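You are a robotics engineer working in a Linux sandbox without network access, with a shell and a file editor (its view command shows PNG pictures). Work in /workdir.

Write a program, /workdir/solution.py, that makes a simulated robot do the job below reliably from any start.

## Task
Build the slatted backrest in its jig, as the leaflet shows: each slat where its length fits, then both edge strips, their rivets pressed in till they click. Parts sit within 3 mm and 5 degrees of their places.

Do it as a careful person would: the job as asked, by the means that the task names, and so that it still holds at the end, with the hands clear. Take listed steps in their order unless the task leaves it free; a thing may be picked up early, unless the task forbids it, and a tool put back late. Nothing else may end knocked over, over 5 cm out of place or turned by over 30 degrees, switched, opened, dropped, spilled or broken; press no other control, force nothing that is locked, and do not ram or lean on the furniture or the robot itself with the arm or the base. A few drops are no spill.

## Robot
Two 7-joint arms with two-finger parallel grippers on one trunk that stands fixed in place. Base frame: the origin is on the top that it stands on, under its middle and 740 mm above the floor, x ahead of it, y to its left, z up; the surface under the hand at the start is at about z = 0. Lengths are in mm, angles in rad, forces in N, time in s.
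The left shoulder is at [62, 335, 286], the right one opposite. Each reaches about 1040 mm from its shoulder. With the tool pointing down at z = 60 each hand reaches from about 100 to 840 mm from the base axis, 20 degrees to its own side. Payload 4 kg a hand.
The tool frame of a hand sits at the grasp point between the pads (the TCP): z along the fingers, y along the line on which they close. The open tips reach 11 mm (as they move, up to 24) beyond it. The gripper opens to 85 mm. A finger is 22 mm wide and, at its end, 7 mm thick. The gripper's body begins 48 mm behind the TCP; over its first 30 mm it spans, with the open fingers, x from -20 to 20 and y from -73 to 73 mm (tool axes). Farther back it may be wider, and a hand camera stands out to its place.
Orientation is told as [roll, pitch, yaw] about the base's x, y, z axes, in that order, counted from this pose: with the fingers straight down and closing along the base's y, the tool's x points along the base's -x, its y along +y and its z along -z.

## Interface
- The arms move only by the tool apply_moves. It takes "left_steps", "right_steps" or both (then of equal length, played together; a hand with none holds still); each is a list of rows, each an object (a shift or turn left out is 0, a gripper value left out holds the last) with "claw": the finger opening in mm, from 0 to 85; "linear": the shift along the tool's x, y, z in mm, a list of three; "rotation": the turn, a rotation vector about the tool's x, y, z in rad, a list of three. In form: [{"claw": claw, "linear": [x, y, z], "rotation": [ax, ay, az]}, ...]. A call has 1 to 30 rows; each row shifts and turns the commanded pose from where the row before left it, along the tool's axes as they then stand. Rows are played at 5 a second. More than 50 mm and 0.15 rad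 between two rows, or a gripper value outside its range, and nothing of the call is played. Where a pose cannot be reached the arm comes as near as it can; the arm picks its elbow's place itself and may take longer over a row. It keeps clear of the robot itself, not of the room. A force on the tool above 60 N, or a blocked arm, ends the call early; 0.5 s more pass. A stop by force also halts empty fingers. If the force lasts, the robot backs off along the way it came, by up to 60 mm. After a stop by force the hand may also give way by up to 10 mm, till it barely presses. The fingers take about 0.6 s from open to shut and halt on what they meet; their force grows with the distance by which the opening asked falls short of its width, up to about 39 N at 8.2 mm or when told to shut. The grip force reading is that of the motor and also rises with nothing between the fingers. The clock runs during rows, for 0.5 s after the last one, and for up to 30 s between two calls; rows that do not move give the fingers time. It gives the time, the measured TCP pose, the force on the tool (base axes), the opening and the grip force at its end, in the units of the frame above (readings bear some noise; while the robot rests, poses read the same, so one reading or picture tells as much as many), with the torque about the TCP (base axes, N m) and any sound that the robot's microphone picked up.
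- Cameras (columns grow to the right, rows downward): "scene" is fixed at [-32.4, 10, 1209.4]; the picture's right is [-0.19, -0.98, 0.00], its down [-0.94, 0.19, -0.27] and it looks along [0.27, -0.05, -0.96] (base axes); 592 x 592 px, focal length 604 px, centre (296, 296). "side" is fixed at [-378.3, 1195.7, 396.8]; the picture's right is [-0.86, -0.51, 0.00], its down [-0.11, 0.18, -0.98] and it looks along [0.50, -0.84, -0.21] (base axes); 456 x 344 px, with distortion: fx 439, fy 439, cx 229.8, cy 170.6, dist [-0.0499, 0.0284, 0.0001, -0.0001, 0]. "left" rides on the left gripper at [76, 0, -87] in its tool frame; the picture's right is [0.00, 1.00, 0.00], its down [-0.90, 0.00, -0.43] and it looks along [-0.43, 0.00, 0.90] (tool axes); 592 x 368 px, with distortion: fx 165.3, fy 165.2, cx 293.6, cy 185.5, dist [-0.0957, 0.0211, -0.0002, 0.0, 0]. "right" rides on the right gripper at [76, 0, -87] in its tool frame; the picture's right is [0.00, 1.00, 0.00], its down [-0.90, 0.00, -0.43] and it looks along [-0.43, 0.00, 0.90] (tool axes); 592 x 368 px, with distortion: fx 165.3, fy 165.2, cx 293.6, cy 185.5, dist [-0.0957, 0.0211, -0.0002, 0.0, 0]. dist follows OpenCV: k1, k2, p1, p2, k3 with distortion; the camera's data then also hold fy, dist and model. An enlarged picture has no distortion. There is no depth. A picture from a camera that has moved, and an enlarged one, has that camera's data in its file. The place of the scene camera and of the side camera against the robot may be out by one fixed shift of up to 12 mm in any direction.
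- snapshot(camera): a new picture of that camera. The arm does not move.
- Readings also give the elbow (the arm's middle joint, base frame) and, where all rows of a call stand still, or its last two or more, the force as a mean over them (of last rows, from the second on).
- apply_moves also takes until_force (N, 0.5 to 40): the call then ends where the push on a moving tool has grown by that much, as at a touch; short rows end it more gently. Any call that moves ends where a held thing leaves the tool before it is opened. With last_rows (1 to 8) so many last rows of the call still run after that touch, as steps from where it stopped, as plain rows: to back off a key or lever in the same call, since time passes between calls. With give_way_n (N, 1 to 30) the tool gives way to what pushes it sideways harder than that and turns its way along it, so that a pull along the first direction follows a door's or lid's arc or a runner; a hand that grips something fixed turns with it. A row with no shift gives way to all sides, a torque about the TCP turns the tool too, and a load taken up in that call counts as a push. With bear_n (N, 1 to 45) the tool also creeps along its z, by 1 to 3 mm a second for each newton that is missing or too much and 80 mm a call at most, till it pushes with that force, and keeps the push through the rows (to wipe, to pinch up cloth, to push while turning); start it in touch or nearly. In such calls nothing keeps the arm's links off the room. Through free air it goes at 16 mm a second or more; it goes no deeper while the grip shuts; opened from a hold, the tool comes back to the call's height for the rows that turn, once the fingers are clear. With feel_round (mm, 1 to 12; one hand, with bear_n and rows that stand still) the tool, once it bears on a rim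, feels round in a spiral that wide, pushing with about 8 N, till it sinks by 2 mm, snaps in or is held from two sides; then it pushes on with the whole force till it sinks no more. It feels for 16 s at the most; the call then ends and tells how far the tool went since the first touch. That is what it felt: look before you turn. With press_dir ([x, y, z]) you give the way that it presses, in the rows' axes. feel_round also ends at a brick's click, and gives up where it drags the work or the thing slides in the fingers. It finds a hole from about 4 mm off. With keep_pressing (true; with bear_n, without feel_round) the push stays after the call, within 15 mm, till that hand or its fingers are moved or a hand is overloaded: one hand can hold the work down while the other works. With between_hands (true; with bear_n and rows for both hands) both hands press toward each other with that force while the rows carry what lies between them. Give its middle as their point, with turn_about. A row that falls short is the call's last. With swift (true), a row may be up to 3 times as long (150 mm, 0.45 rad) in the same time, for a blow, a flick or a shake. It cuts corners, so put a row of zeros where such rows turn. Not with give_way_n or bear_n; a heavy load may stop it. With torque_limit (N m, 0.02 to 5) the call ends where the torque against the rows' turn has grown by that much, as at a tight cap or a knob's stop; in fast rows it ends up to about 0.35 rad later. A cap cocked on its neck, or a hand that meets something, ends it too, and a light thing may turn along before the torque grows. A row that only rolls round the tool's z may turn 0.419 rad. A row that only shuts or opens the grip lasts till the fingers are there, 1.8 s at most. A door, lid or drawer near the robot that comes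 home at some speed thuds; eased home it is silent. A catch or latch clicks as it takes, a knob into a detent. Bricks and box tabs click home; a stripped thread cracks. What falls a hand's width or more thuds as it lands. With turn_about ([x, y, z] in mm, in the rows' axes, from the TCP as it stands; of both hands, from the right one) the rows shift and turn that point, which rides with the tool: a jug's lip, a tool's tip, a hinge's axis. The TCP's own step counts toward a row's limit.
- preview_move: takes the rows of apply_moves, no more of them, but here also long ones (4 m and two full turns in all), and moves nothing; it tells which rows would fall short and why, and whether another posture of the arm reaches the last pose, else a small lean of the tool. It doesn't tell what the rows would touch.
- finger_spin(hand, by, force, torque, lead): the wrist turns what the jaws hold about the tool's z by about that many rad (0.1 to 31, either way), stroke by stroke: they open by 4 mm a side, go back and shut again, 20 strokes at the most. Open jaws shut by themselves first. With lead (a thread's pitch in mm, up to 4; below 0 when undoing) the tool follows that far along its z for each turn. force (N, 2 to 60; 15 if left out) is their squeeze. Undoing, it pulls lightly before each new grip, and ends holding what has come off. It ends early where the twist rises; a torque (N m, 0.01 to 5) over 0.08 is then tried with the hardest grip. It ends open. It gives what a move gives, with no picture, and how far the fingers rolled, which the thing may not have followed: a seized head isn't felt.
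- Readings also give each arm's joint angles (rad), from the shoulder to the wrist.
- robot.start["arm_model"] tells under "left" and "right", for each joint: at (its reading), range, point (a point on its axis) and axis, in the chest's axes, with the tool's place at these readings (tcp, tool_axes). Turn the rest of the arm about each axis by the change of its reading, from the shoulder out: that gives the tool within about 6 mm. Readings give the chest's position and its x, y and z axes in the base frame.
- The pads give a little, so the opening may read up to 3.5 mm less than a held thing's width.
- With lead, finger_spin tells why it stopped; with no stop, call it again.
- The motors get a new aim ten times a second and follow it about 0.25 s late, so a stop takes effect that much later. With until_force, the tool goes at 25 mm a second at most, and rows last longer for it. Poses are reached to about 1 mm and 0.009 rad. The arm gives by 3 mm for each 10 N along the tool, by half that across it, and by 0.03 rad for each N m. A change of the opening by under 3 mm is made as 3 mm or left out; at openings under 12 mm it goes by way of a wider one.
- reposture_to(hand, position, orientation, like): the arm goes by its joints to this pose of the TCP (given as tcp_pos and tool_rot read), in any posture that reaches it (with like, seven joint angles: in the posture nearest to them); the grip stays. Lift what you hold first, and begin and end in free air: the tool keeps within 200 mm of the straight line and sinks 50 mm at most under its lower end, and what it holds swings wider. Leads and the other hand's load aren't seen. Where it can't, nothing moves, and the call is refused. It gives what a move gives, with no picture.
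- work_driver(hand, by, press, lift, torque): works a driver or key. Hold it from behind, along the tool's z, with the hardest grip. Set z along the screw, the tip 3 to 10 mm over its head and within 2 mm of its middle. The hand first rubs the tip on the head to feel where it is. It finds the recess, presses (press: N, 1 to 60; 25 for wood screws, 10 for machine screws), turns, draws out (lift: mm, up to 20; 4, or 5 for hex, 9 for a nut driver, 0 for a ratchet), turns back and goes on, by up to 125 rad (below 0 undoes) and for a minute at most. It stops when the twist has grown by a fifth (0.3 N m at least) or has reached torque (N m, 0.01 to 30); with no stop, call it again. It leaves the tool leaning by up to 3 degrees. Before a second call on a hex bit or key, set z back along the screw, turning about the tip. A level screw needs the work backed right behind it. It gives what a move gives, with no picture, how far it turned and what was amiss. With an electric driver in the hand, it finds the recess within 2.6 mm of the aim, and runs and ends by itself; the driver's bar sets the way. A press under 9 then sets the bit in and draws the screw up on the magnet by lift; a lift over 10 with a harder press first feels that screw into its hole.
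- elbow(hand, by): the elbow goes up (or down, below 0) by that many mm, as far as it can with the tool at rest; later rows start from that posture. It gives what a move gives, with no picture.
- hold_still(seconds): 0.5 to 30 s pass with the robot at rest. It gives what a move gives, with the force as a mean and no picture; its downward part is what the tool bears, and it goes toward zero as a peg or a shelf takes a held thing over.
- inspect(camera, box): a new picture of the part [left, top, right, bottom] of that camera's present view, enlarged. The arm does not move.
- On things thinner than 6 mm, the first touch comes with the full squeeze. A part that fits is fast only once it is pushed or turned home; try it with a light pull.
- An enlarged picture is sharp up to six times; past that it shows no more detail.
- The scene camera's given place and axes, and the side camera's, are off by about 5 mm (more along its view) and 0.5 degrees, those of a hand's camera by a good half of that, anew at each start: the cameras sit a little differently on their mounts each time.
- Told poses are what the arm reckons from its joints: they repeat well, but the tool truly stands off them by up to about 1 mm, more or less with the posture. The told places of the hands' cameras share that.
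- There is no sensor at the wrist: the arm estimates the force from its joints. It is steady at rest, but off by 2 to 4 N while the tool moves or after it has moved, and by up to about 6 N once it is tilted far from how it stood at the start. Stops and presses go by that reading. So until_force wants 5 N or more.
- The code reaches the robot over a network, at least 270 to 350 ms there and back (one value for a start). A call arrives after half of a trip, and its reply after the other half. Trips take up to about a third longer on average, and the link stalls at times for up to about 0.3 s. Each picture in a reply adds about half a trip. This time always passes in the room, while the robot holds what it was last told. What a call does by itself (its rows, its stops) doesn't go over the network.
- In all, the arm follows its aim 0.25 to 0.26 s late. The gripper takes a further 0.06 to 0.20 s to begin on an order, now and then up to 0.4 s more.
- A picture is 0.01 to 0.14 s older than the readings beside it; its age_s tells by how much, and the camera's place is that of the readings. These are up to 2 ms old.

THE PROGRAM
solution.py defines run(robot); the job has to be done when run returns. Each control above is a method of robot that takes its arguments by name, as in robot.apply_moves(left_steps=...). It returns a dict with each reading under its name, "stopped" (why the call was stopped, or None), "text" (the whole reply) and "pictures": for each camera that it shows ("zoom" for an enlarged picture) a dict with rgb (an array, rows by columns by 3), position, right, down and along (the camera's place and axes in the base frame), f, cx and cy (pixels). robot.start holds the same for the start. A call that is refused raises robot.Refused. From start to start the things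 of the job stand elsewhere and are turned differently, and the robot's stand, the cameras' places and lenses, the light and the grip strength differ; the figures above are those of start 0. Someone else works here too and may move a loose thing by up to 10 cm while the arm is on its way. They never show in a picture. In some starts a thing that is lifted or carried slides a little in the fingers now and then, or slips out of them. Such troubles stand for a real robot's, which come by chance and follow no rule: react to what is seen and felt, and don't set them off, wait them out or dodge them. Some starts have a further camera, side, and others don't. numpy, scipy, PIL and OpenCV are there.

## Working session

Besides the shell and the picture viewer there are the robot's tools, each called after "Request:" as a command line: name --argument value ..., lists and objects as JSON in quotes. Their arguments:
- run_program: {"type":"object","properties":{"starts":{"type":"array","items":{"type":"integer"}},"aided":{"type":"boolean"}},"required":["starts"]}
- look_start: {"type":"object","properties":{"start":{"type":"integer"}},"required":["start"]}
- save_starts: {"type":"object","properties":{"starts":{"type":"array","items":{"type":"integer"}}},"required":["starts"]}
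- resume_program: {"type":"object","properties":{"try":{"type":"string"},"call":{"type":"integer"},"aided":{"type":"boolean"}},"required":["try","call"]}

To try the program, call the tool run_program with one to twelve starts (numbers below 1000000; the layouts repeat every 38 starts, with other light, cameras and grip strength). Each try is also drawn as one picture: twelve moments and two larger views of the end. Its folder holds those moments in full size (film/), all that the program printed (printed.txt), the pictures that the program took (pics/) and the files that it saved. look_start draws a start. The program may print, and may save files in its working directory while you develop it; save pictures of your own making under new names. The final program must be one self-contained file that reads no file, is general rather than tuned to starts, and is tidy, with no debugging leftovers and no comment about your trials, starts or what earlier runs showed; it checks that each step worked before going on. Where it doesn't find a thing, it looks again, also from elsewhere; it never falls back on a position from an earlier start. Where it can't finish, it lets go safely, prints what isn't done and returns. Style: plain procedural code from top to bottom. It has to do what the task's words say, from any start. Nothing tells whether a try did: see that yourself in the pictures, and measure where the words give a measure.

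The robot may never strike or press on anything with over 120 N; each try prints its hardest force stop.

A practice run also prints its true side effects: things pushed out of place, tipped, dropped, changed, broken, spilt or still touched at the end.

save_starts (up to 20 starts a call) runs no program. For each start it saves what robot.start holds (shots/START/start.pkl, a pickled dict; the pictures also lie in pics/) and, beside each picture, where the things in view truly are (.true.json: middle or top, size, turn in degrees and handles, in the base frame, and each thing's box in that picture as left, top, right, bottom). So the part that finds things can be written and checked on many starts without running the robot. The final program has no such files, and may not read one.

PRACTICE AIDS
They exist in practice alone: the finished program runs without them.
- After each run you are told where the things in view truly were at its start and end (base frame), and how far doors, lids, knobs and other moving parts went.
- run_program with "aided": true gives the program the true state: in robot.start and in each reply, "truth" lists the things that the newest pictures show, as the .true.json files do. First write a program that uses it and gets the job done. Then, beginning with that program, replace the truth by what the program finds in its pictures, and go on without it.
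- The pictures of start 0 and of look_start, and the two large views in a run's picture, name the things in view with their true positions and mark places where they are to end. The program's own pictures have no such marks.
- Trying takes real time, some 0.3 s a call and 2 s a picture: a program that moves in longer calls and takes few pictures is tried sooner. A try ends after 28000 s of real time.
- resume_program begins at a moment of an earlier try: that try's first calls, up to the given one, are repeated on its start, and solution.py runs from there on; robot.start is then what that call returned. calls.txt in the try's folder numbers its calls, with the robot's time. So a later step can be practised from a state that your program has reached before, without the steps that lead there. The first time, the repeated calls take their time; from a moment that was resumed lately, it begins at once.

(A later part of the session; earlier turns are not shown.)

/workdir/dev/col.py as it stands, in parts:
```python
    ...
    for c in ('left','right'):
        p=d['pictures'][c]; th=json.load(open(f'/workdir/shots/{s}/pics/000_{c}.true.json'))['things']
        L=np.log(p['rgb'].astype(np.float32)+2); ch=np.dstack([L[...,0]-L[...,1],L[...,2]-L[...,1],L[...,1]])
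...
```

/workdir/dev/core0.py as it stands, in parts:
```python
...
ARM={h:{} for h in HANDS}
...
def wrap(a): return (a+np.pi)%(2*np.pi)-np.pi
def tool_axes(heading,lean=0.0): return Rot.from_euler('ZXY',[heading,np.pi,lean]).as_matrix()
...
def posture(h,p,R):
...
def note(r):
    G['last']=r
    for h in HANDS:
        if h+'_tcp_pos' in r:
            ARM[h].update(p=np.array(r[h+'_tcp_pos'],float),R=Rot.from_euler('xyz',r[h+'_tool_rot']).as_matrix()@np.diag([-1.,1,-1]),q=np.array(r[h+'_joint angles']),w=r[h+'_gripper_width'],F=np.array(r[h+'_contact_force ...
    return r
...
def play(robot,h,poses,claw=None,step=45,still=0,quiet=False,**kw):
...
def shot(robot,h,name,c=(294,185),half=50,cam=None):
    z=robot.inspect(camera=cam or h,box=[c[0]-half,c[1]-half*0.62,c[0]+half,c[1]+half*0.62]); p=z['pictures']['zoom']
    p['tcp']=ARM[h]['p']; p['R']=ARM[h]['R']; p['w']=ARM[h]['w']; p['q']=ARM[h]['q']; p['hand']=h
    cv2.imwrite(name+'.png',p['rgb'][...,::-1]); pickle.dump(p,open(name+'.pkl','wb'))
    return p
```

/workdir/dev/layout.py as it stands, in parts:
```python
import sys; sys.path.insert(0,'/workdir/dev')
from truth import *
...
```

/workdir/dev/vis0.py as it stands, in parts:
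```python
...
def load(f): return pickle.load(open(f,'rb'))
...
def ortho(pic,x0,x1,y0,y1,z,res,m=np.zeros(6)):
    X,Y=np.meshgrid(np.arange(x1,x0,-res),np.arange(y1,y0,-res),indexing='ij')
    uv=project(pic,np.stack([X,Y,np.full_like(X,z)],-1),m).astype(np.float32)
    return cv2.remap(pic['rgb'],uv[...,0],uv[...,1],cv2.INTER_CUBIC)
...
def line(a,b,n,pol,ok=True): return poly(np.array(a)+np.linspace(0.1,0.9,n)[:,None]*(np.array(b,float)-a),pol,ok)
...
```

```bash
cd /workdir; head -14 runs/012_start14/printed.txt | cut -c1-330; python3 -c "
import cv2,numpy as np
a=[cv2.imread(f'runs/012_start14/c{i}.png')[:368] for i in range(3)]
cv2.imwrite('view/a.png',np.hstack(a[:3]))"; cat runs/012_start14/calls.txt | sed -n 19,36p
```

```text
right go [ 394.5 -482.3   26.3] err [ 0.2  0.4 -1.1] [ 4. -2.  3.] F [ 0.1 -0.9  0.8] w 28.4 q [-0.28  0.64  0.22  2.13 -0.34  0.41 -0.38] None t 43.3
right go [ 394.5 -482.3   26.3] err [ 0.   0.4 -1.4] [ 4. -2.  3.] F [ 0.1 -0.7  0.7] w 14.8 q [-0.28  0.64  0.22  2.13 -0.34  0.41 -0.38] None t 45.4
    [] 41.9 [-0.02, 0.0, 0.16]
right go [ 480.  -560.    26.3] err [ 0.3  0.3 -1.4] [ 5. -4.  2.] F [0.3 0.3 1.5] w 0.0 q [-0.52  0.77 -0.02  1.74  0.02  0.63  0.49] stopped in row 5 (right hand): the held thing left the tool; the commanded pose is now the measured one t 53.1
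['time_s: 53.1', "right joints allow a turn about the tool's z of: [4.538, -3.491]", 'stopped in row 5 (right hand): the held thing left the tool; the commanded pose is now the measured one']
right go [ 464.  -560.    62.2] err [ 17.9 -28.3   2.3] [-21. 504.   7.] F [-1.5 -3.1 -1.1] w 28.0 q [-1.19  0.74 -0.58  2.11 -0.1  -0.02  0.93] stopped in row 7 (right hand): the arm was blocked (upper arm on something outside); the commanded pose is now the measured one t 58.3
['time_s: 58.3', "right joints allow a turn about the tool's z of: [5.411, -3.665]", 'the right upper arm leant on something, up to 100 N', 'hardest press of base, trunk or arm so far: 60 N', 'stops so far: 1', 'stopped in row 7 (right hand): the arm was blocked (upper arm on something outside); the commanded pose is now the mea
right go [ 464.  -560.    22.2] err [ 22.5 -23.9  46.4] [-36. 486.  20.] F [ 0.2 -2.5  0.7] w 28.0 q [-1.19  0.74 -0.6   2.12 -0.09 -0.04  0.94] stopped in row 2 (right hand): the arm was blocked (upper arm on something outside); the commanded pose is now the measured one t 60.0
['time_s: 60.0', "right joints allow a turn about the tool's z of: [5.411, -3.665]", 'the right upper arm leant on something, up to 50 N', 'hardest press of base, trunk or arm so far: 60 N', 'stops so far: 2', 'stopped in row 2 (right hand): the arm was blocked (upper arm on something outside); the commanded pose is now the meas
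right go [ 464.  -560.    22.2] err [ 26.  -21.7  49.6] [-54. 471.  29.] F [-1.7 -2.7 -0.2] w 0.0 q [-1.19  0.74 -0.61  2.13 -0.09 -0.07  0.94] stopped in row 2 (right hand): the arm was blocked (upper arm on something outside); the commanded pose is now the measured one t 61.6
['time_s: 61.6', "right joints allow a turn about the tool's z of: [5.585, -3.665]", 'the right upper arm leant on something, up to 41 N', 'hardest press of base, trunk or arm so far: 60 N', 'stops so far: 3', 'stopped in row 2 (right hand): the arm was blocked (upper arm on something outside); the commanded pose is now the meas
    ['the right upper arm leant on something, up to 41 N', 'hardest press of base, trunk or arm so far: 60 N', 'stops so far: 3', 'stopped in row 2 (right hand): the arm was blocked (upper arm on something outside); the commanded pose is now the measured one'] 33.5 [0.22, -0.14, 0.15]
['time_s: 63.5', "right joints allow a turn about the tool's z of: [5.585, -3.665]", 'the right upper arm leant on something, up to 53 N', 'hardest press of base, trunk or arm so far: 60 N', 'stops so far: 4', 'stopped in row 2 (right hand): the arm was blocked (upper arm on something outside); the commanded pose is now the meas
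right go [ 467.6 -106.7  106.6] err [-0.6  0.6 -0.7] [-3.  2.  0.] F [ 0.6  0.2 -2. ] w 0.0 q [ 0.63  0.79 -0.27  1.56  0.68  1.22  0.64] None t 70.4
19 34.9 s inspect
20 36.4 s hold_still
21 40.1 s apply_moves
22 41.3 s elbow
23 43.3 s apply_moves
24 43.6 s inspect
25 45.4 s apply_moves
26 46.8 s apply_moves
27 47.2 s inspect
28 50.0 s apply_moves
29 51.1 s elbow
30 53.1 s apply_moves
31 54.5 s apply_moves
32 55.8 s apply_moves
33 56.1 s inspect
34 58.3 s apply_moves
35 58.7 s inspect
36 60.0 s apply_moves
```

View /workdir/view/a.png

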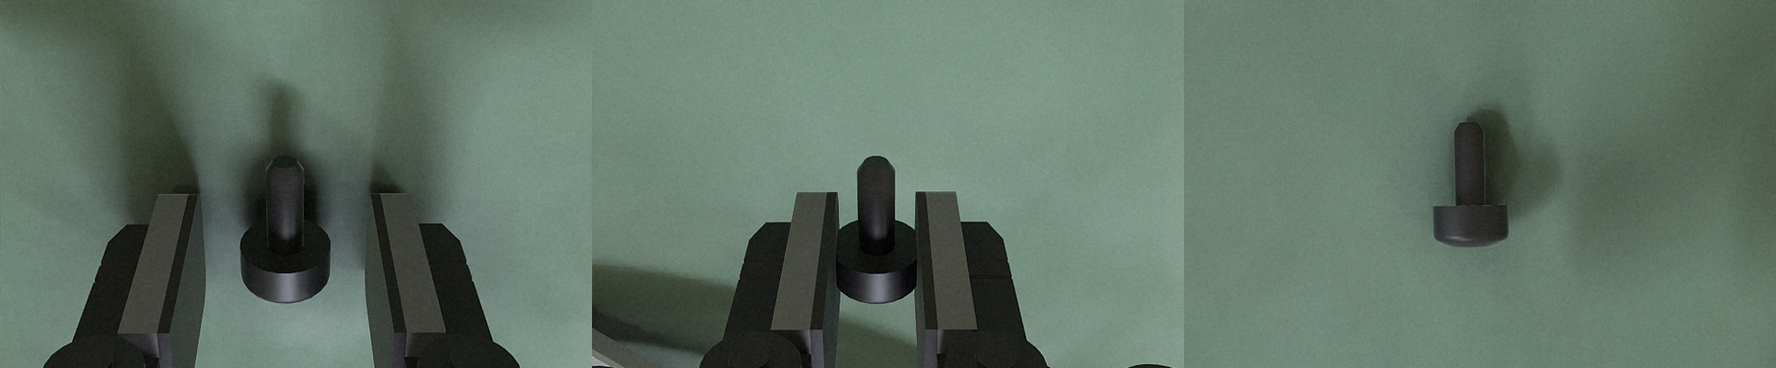

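```bash
cd /workdir; ls runs/012_start14/film; cat runs/012_start14/pics/035_zoom.json 2>/dev/null | head -c 600; python3 - <<'E'
import sys; sys.path.insert(0,'/workdir/dev')
from vis0 import *
d=load('/workdir/shots/14/start.pkl'); p=d['pictures']
O=[ortho(p[c],-250,900,-1000,800,0,2.5) for c in ('scene','right')]
for o in O:
    for y in range(-1000,800,100): cv2.line(o,(int((800-y)/2.5),0),(int((800-y)/2.5),8),(255,0,0)); cv2.putText(o,str(y//100),(int((800-y)/2.5)-8,20),0,0.4,(255,0,0))
    for x in range(-200,900,100): cv2.putText(o,str(x//100),(0,int((900-x)/2.5)+4),0,0.4,(255,0,0))
cv2.imwrite('/workdir/view/a.png',np.hstack(O)[...,::-1])
E
```

```text
00_0s.png
01_7s.png
02_14s.png
03_25s.png
04_30s.png
05_36s.png
06_43s.png
07_50s.png
08_56s.png
09_70s.png
10_77s.png
11_78s.png
{"position": [425.5, -552.8, 161.5], "right": [-0.911, -0.4125, -0.0062], "down": [-0.374, 0.8194, 0.4345], "along": [-0.1742, 0.3982, -0.9007], "f": 797.6, "cx": 293.7, "cy": 114.4, "age_s": 0.042}
```

View /workdir/view/a.png

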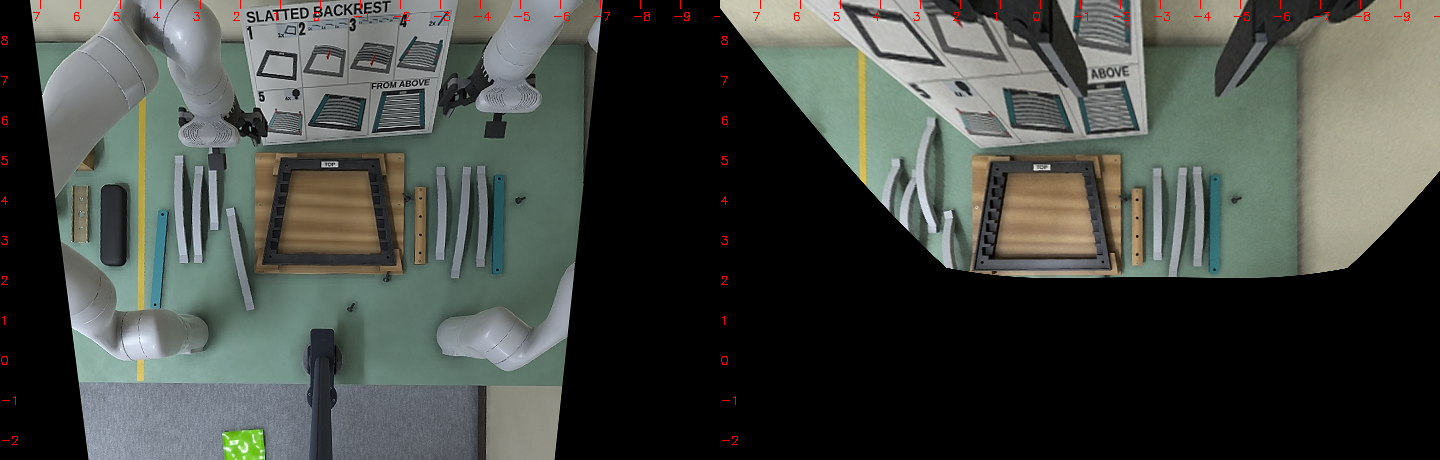

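View /workdir/runs/012_start14/film.png

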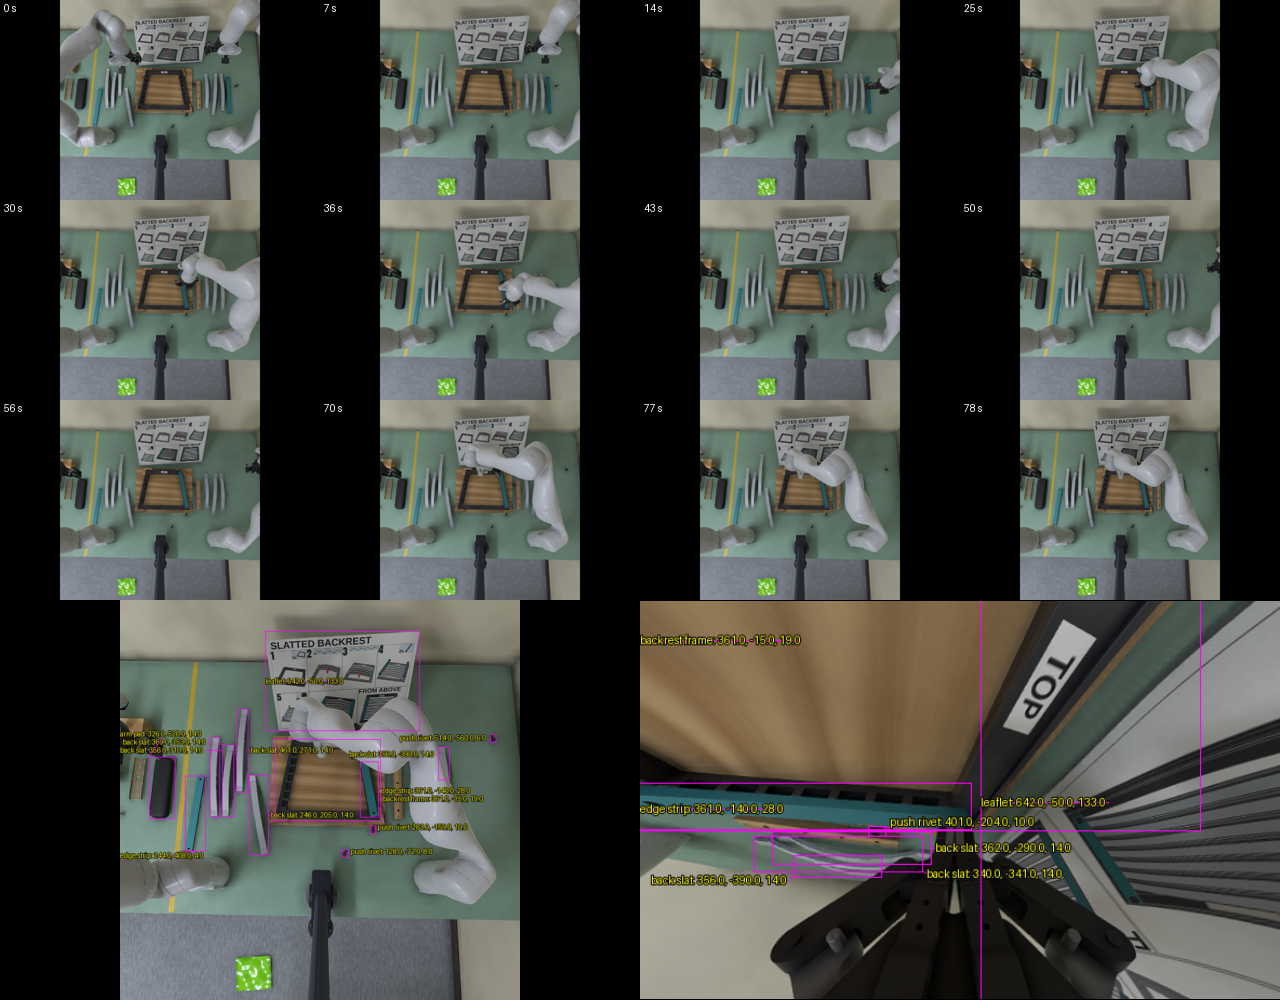

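```bash
cd /workdir; cp dev/core0.py solution.py; cat >> solution.py <<'E'
def say(r): print('   ',[l for l in r['text'].split('\n') if not l.startswith(('left_','right_','chest','time','right joints'))],r['right_grasp_force'],r['right_gripper_width'])
def jump(robot,h,p,R):
    p=np.array(p,float); q=posture(h,p,R)
    if abs(q[4])>np.pi/2: q[4],q[5],q[6]=wrap(q[4]+np.pi),-q[5],wrap(q[6]+np.pi)
    r=note(robot.reposture_to(hand=h,position=p.tolist(),orientation=Rot.from_matrix(R@np.diag([-1.,1,-1])).as_euler('xyz').tolist(),like=q.tolist()))
    a=ARM[h]; a['aim']=(p,R)
    print('jump',q.round(2),'->',(a['p']-p).round(1),a['q'].round(2),r['stopped'],r['time_s'],a['w'])
def run(robot):
    np.set_printoptions(precision=2,suppress=True,linewidth=170)
    note(robot.hold_still(seconds=0.5)); h='right'; ARM[h]['aim']=(ARM[h]['p'],ARM[h]['R']); Z=np.array([0,0,1.])
    R=tool_axes(0); c=np.array([480,-560,26.3])
    for z in (40,30,20,10,3,0): say(play(robot,h,[(c+z*Z,R)],step=10,quiet=True))
    play(robot,h,[(c+40*Z,R)],step=20,quiet=True)
    a=-0.9; R=tool_axes(a); c=np.array([480,-520,26.3])
    jump(robot,h,c+40*Z,R)
    play(robot,h,[(c+10*Z,R),(c,R)],step=10,quiet=True)
    play(robot,h,[(c,R)],claw=28,still=2,quiet=True)
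    play(robot,h,[(c+40*Z,R)],step=20,quiet=True); shot(robot,h,'c2',(294,160),60)
    R=tool_axes(a,np.radians(50)); g=np.array([-5.0,0,24.4-3]); H=np.array([480,-520,7.6]); p=H-R@g
    jump(robot,h,p+40*Z,R); shot(robot,h,'c3',(294,250),60)
    play(robot,h,[(p+8*Z,R),(p,R)],step=8,until_force=8); shot(robot,h,'c4',(294,200),60)
    say(play(robot,h,[(p,R)],claw=0,still=2,quiet=True))
    play(robot,h,[(p+70*Z,R)],step=20,quiet=True); shot(robot,h,'c5',(294,200),50)
    hole=np.array([472,-121.1,31.6]); R=tool_axes(np.pi/2+0.3,np.radians(-40)); p=hole+19*Z-R@g
    jump(robot,h,[400,-330,130],tool_axes(0.3,0))
    jump(robot,h,p+50*Z,R)
    play(robot,h,[(p+5*Z,R)],step=12); shot(robot,h,'c6',(294,200),50)
E
```

```text
(no output)
```

Request:
resume_program --try "012_start14" --call 29 --aided true

```text
start 14: the program ran to its end; ended at 93 s after 24 calls; force stops 0; side effects: br rivet2 is still touched; picture: runs/013_start14/film.png
truly, at the start (base frame, mm): back slat middle [246.0, 205.0, 14.0], turned 12.0 degrees; back slat middle [461.0, 271.0, 14.0], turned 0.0 degrees; back slat middle [356.0, 310.0, 14.0], turned 0.0 degrees; back slat middle [369.0, 353.0, 14.0], turned 3.0 degrees; back slat middle [362.0, -290.0, 14.0], turned 0.0 degrees; back slat middle [340.0, -341.0, 14.0], turned -6.0 degrees; back slat middle [356.0, -390.0, 14.0], turned 0.0 degrees; edge strip middle [244.0, 408.0, 4.0], turned -94.0 degrees; edge strip middle [336.0, -434.0, 4.0], turned -91.0 degrees; push rivet middle [401.0, -204.0, 10.0], turned -126.0 degrees; push rivet middle [203.0, -159.0, 10.0], turned -165.0 degrees; push rivet middle [397.0, -489.0, 8.0], turned 43.0 degrees; push rivet middle [128.0, -72.0, 8.0], turned -142.0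 degrees; backrest frame middle [361.0, -15.0, 19.0], turned -90.0 degrees; leaflet middle [642.0, -50.0, 133.0], turned -85.0 degrees; arm pad middle [326.0, 520.0, 14.0], turned -90.0 degrees
truly, at the end (base frame, mm): back slat middle [246.0, 205.0, 14.0], turned 12.0 degrees; back slat middle [461.0, 271.0, 14.0], turned 0.0 degrees; back slat middle [356.0, 310.0, 14.0], turned 0.0 degrees; back slat middle [369.0, 353.0, 14.0], turned 3.0 degrees; back slat middle [362.0, -290.0, 14.0], turned 0.0 degrees; back slat middle [340.0, -341.0, 14.0], turned -6.0 degrees; back slat middle [356.0, -390.0, 14.0], turned 0.0 degrees; edge strip middle [244.0, 408.0, 4.0], turned -94.0 degrees; edge strip middle [362.0, -140.0, 28.0], turned -80.0 degrees; push rivet middle [401.0, -204.0, 10.0], turned -126.0 degrees; push rivet middle [203.0, -159.0, 10.0], turned -165.0 degrees; push rivet middle [472.0, -122.0, 44.0], turned 116.0 degrees; push rivet middle [128.0, -72.0, 8.0], turned -142.0 degrees; backrest frame middle [361.0, -15.0, 19.0], turned -90.0 degrees; leaflet middle [642.0, -50.0, 133.0], turned -85.0 degrees; arm pad middle [326.0, 520.0, 14.0], turned -90.0 degrees
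    [] 41.4 14.8
    [] 41.7 14.8
    [] 41.5 14.8
    [] 41.3 14.8
    [] 41.8 14.8
    [] 41.7 14.8
jump [-0.42  0.66  0.    1.78  0.    0.7  -0.48] -> [-0.1  0.1 -0.3] [-0.42  0.66  0.02  1.78 -0.02  0.69 -0.45] None 63.5 14.8
jump [ 0.02  0.81  0.    2.46 -0.85 -0.95 -0.13] -> [-0.1 -0.  -0.1] [ 0.02  0.81  0.    2.46 -0.83 -0.96 -0.13] None 74.2 27.6
right go [ 471.8 -509.7   25.2] err [0.2 0.4 0.2] [-0. -2.  4.] F [-0.6 -0.1 -0.7] w 27.6 q [ 0.    0.96 -0.02  2.44 -0.78 -1.06 -0.22] None t 77.2
    [] 41.9 14.0
jump [0.   0.34 0.   2.11 0.   0.69 0.3 ] -> [ 0.  -0.4  0.1] [ 0.01  0.34  0.02  2.11 -0.01  0.69  0.32] None 87.1 14.0
jump [0.87 0.84 0.   1.49 0.6  1.3  0.69] -> [-0.  -0.  -0.4] [ 0.86  0.84 -0.02  1.48  0.61  1.31  0.67] None 90.5 14.0
right go [ 466.8 -104.3   68.8] err [-0.4 -0.1  0.7] [-4. -3.  3.] F [ 0.5 -0.3  1.5] w 14.0 q [ 0.87  0.92 -0.01  1.5   0.63  1.23  0.62] None t 92.1
```

```bash
cd /workdir; python3 -c "
import cv2,numpy as np
a=[cv2.imread(f'runs/013_start14/c{i}.png')[:368] for i in range(2,7)]; a.append(a[0]*0)
cv2.imwrite('view/a.png',np.vstack([np.hstack(a[:3]),np.hstack(a[3:])]))"; tail -3 runs/013_start14/calls.txt
```

```text
51 90.5 s reposture_to
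52 92.1 s apply_moves
53 92.4 s inspect
```

View /workdir/view/a.png

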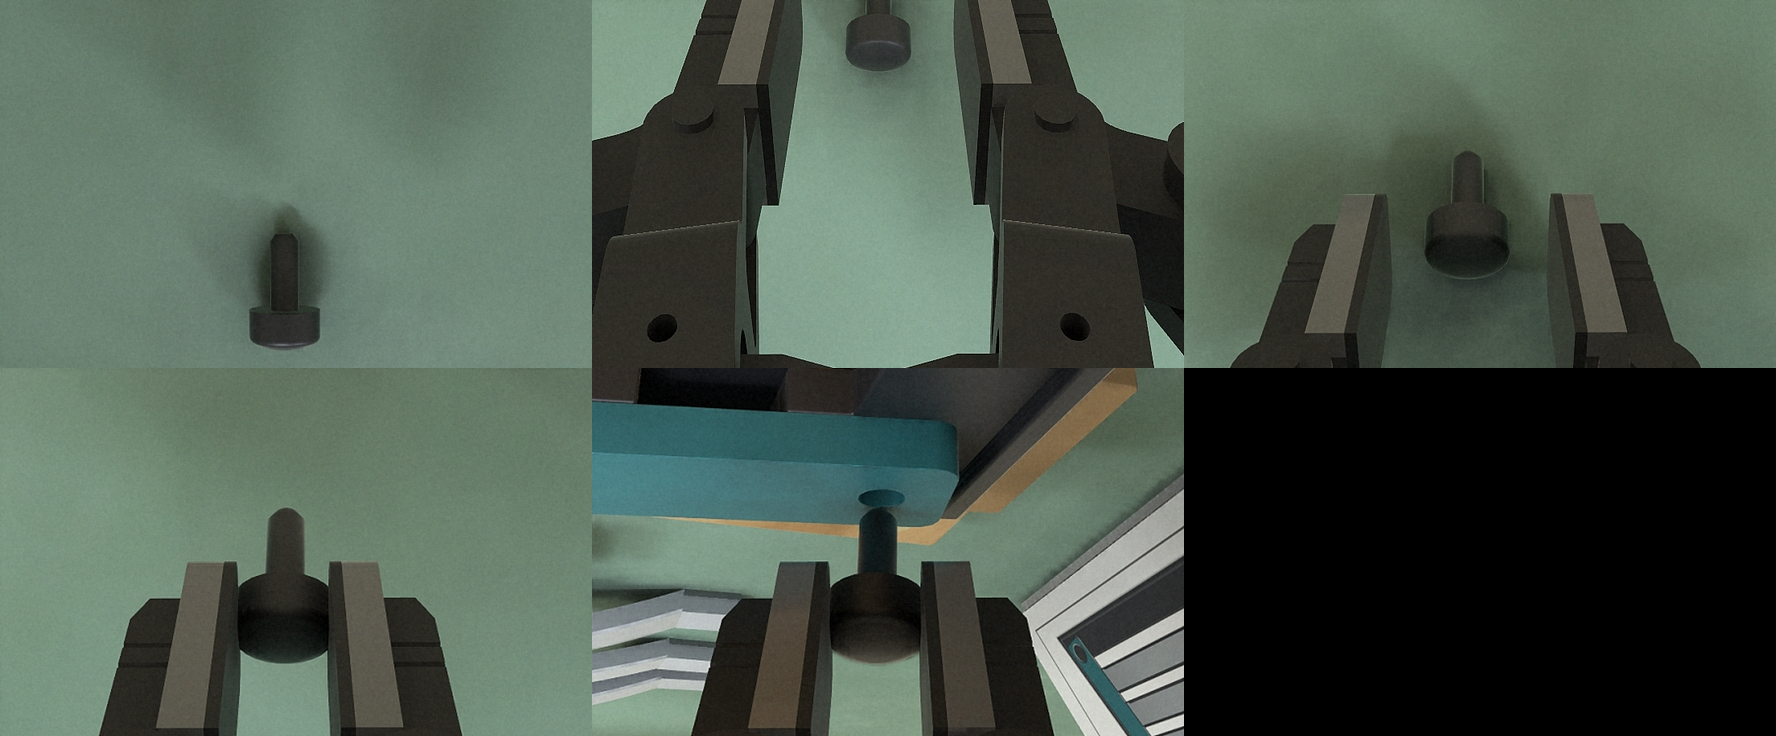

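```bash
cd /workdir; python3 - <<'E'
s=open('solution.py').read(); s=s[:s.index('def run(robot)')]
s+='''
def run(robot):
    np.set_printoptions(precision=2,suppress=True,linewidth=170)
    note(robot.hold_still(seconds=0.5)); h='right'; ARM[h]['aim']=(ARM[h]['p'],ARM[h]['R']); Z=np.array([0,0,1.])
    g=np.array([-5.0,0,24.4-3]); hole=np.array([472,-121.1,31.6]); R=tool_axes(np.pi/2+0.3,np.radians(-40)); p=hole+19*Z-R@g
    say(play(robot,h,[(p-10*Z,R)],step=1.2,until_force=6,quiet=True)); shot(robot,h,'d0',(294,200),50)
    print(ARM[h]['p']-p); p=ARM[h]['p']
    say(play(robot,h,[(p,R)],claw=26,still=2,quiet=True)); shot(robot,h,'d1',(294,200),50)
    play(robot,h,[(p+15*Z-20*R[:,2],R),(p+50*Z,R)],step=10,quiet=True)
    R=tool_axes(np.pi/2+0.3,0); p=hole+24.5*Z
    jump(robot,h,p+45*Z,R); shot(robot,h,'d2',(294,150),50)
    play(robot,h,[(p+45*Z,R)],claw=0,still=2,quiet=True)
    play(robot,h,[(p+26*Z,R)],step=10,quiet=True)
    for z in (22,18,14,10,7,4,2,0,-2):
        r=play(robot,h,[(p+z*Z,R)],step=1.5,still=2,quiet=True); print(z,ARM[h]['p']-p,ARM[h]['F']); say(r)
    play(robot,h,[(p+45*Z,R)],step=10,quiet=True);  shot(robot,h,'d3',(294,150),50)
'''
open('solution.py','w').write(s)
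E
```

```text
(no output)
```

Request:
resume_program --try "013_start14" --call 53 --aided true

```text
start 14: the program ran to its end; ended at 125 s after 21 calls; force stops 0; side effects: none; picture: runs/014_start14/film.png
truly, at the start (base frame, mm): back slat middle [246.0, 205.0, 14.0], turned 12.0 degrees; back slat middle [461.0, 271.0, 14.0], turned 0.0 degrees; back slat middle [356.0, 310.0, 14.0], turned 0.0 degrees; back slat middle [369.0, 353.0, 14.0], turned 3.0 degrees; back slat middle [362.0, -290.0, 14.0], turned 0.0 degrees; back slat middle [340.0, -341.0, 14.0], turned -6.0 degrees; back slat middle [356.0, -390.0, 14.0], turned 0.0 degrees; edge strip middle [244.0, 408.0, 4.0], turned -94.0 degrees; edge strip middle [336.0, -434.0, 4.0], turned -91.0 degrees; push rivet middle [401.0, -204.0, 10.0], turned -126.0 degrees; push rivet middle [203.0, -159.0, 10.0], turned -165.0 degrees; push rivet middle [397.0, -489.0, 8.0], turned 43.0 degrees; push rivet middle [128.0, -72.0, 8.0], turned -142.0 degrees; backrest frame middle [361.0, -15.0, 19.0], turned -90.0 degrees; leaflet middle [642.0, -50.0, 133.0], turned -85.0 degrees; arm pad middle [326.0, 520.0, 14.0], turned -90.0 degrees
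truly, at the end (base frame, mm): back slat middle [246.0, 205.0, 14.0], turned 12.0 degrees; back slat middle [461.0, 271.0, 14.0], turned 0.0 degrees; back slat middle [356.0, 310.0, 14.0], turned 0.0 degrees; back slat middle [369.0, 353.0, 14.0], turned 3.0 degrees; back slat middle [362.0, -290.0, 14.0], turned 0.0 degrees; back slat middle [340.0, -341.0, 14.0], turned -6.0 degrees; back slat middle [356.0, -390.0, 14.0], turned 0.0 degrees; edge strip middle [244.0, 408.0, 4.0], turned -94.0 degrees; edge strip middle [362.0, -140.0, 28.0], turned -80.0 degrees; push rivet middle [401.0, -204.0, 10.0], turned -126.0 degrees; push rivet middle [203.0, -159.0, 10.0], turned -165.0 degrees; push rivet middle [437.0, -106.0, 17.0], turned -91.0 degrees; push rivet middle [128.0, -72.0, 8.0], turned -142.0 degrees; leaflet middle [642.0, -50.0, 133.0], turned -85.0 degrees; backrest frame middle [361.0, -15.0, 19.0], turned -90.0 degrees; arm pad middle [326.0, 520.0, 14.0], turned -90.0 degrees
['time_s: 95.7', "right joints allow a turn about the tool's z of: [5.061, -2.793]", "stopped in row 5 (right hand): the force on the tool changed by as much as was asked; the commanded pose now lies on the row's line, as far along as the tool got"]
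    ["stopped in row 5 (right hand): the force on the tool changed by as much as was asked; the commanded pose now lies on the row's line, as far along as the tool got"] 42.5 14.0
[-0.2  -0.1   5.62]
    [] 0.1 26.0
jump [0.47 0.6  0.   1.75 0.   0.79 1.4 ] -> [-0.3 -0.1 -0.2] [ 0.45  0.61 -0.03  1.75  0.03  0.79  1.38] None 103.3 26.0
22 [ 0.1  0.2 22.1] [ 0.7 -0.1  2. ]
    [] 33.9 0.0
18 [ 0.   0.3 17.7] [0.2 0.4 1.5]
    [] 33.7 0.0
14 [ 0.3  0.4 14. ] [ 1.  -0.2  1.2]
    [] 33.8 0.0
10 [-0.2  0.1 10.7] [-0.3  1.2  0.5]
    [] 33.9 0.0
7 [0.  0.4 7.2] [ 1.3 -0.7  0.9]
    [] 33.7 0.0
4 [0.2 0.3 4.5] [ 0.5 -0.4  2.5]
    [] 33.6 0.0
2 [0.1 0.2 2.3] [1.8 0.  0.8]
    [] 33.4 0.0
0 [0.1 0.4 0.2] [1.3 0.6 2. ]
    [] 33.9 0.0
-2 [ 0.3  0.5 -0.2] [ 1.6 -0.8  5. ]
    [] 32.3 0.0
```

```bash
cd /workdir; python3 -c "
import cv2,numpy as np
a=[cv2.imread(f'runs/014_start14/d{i}.png')[:368,96:496] for i in range(4)]
cv2.imwrite('view/a.png',np.hstack(a))"
```

```text
(no output)
```

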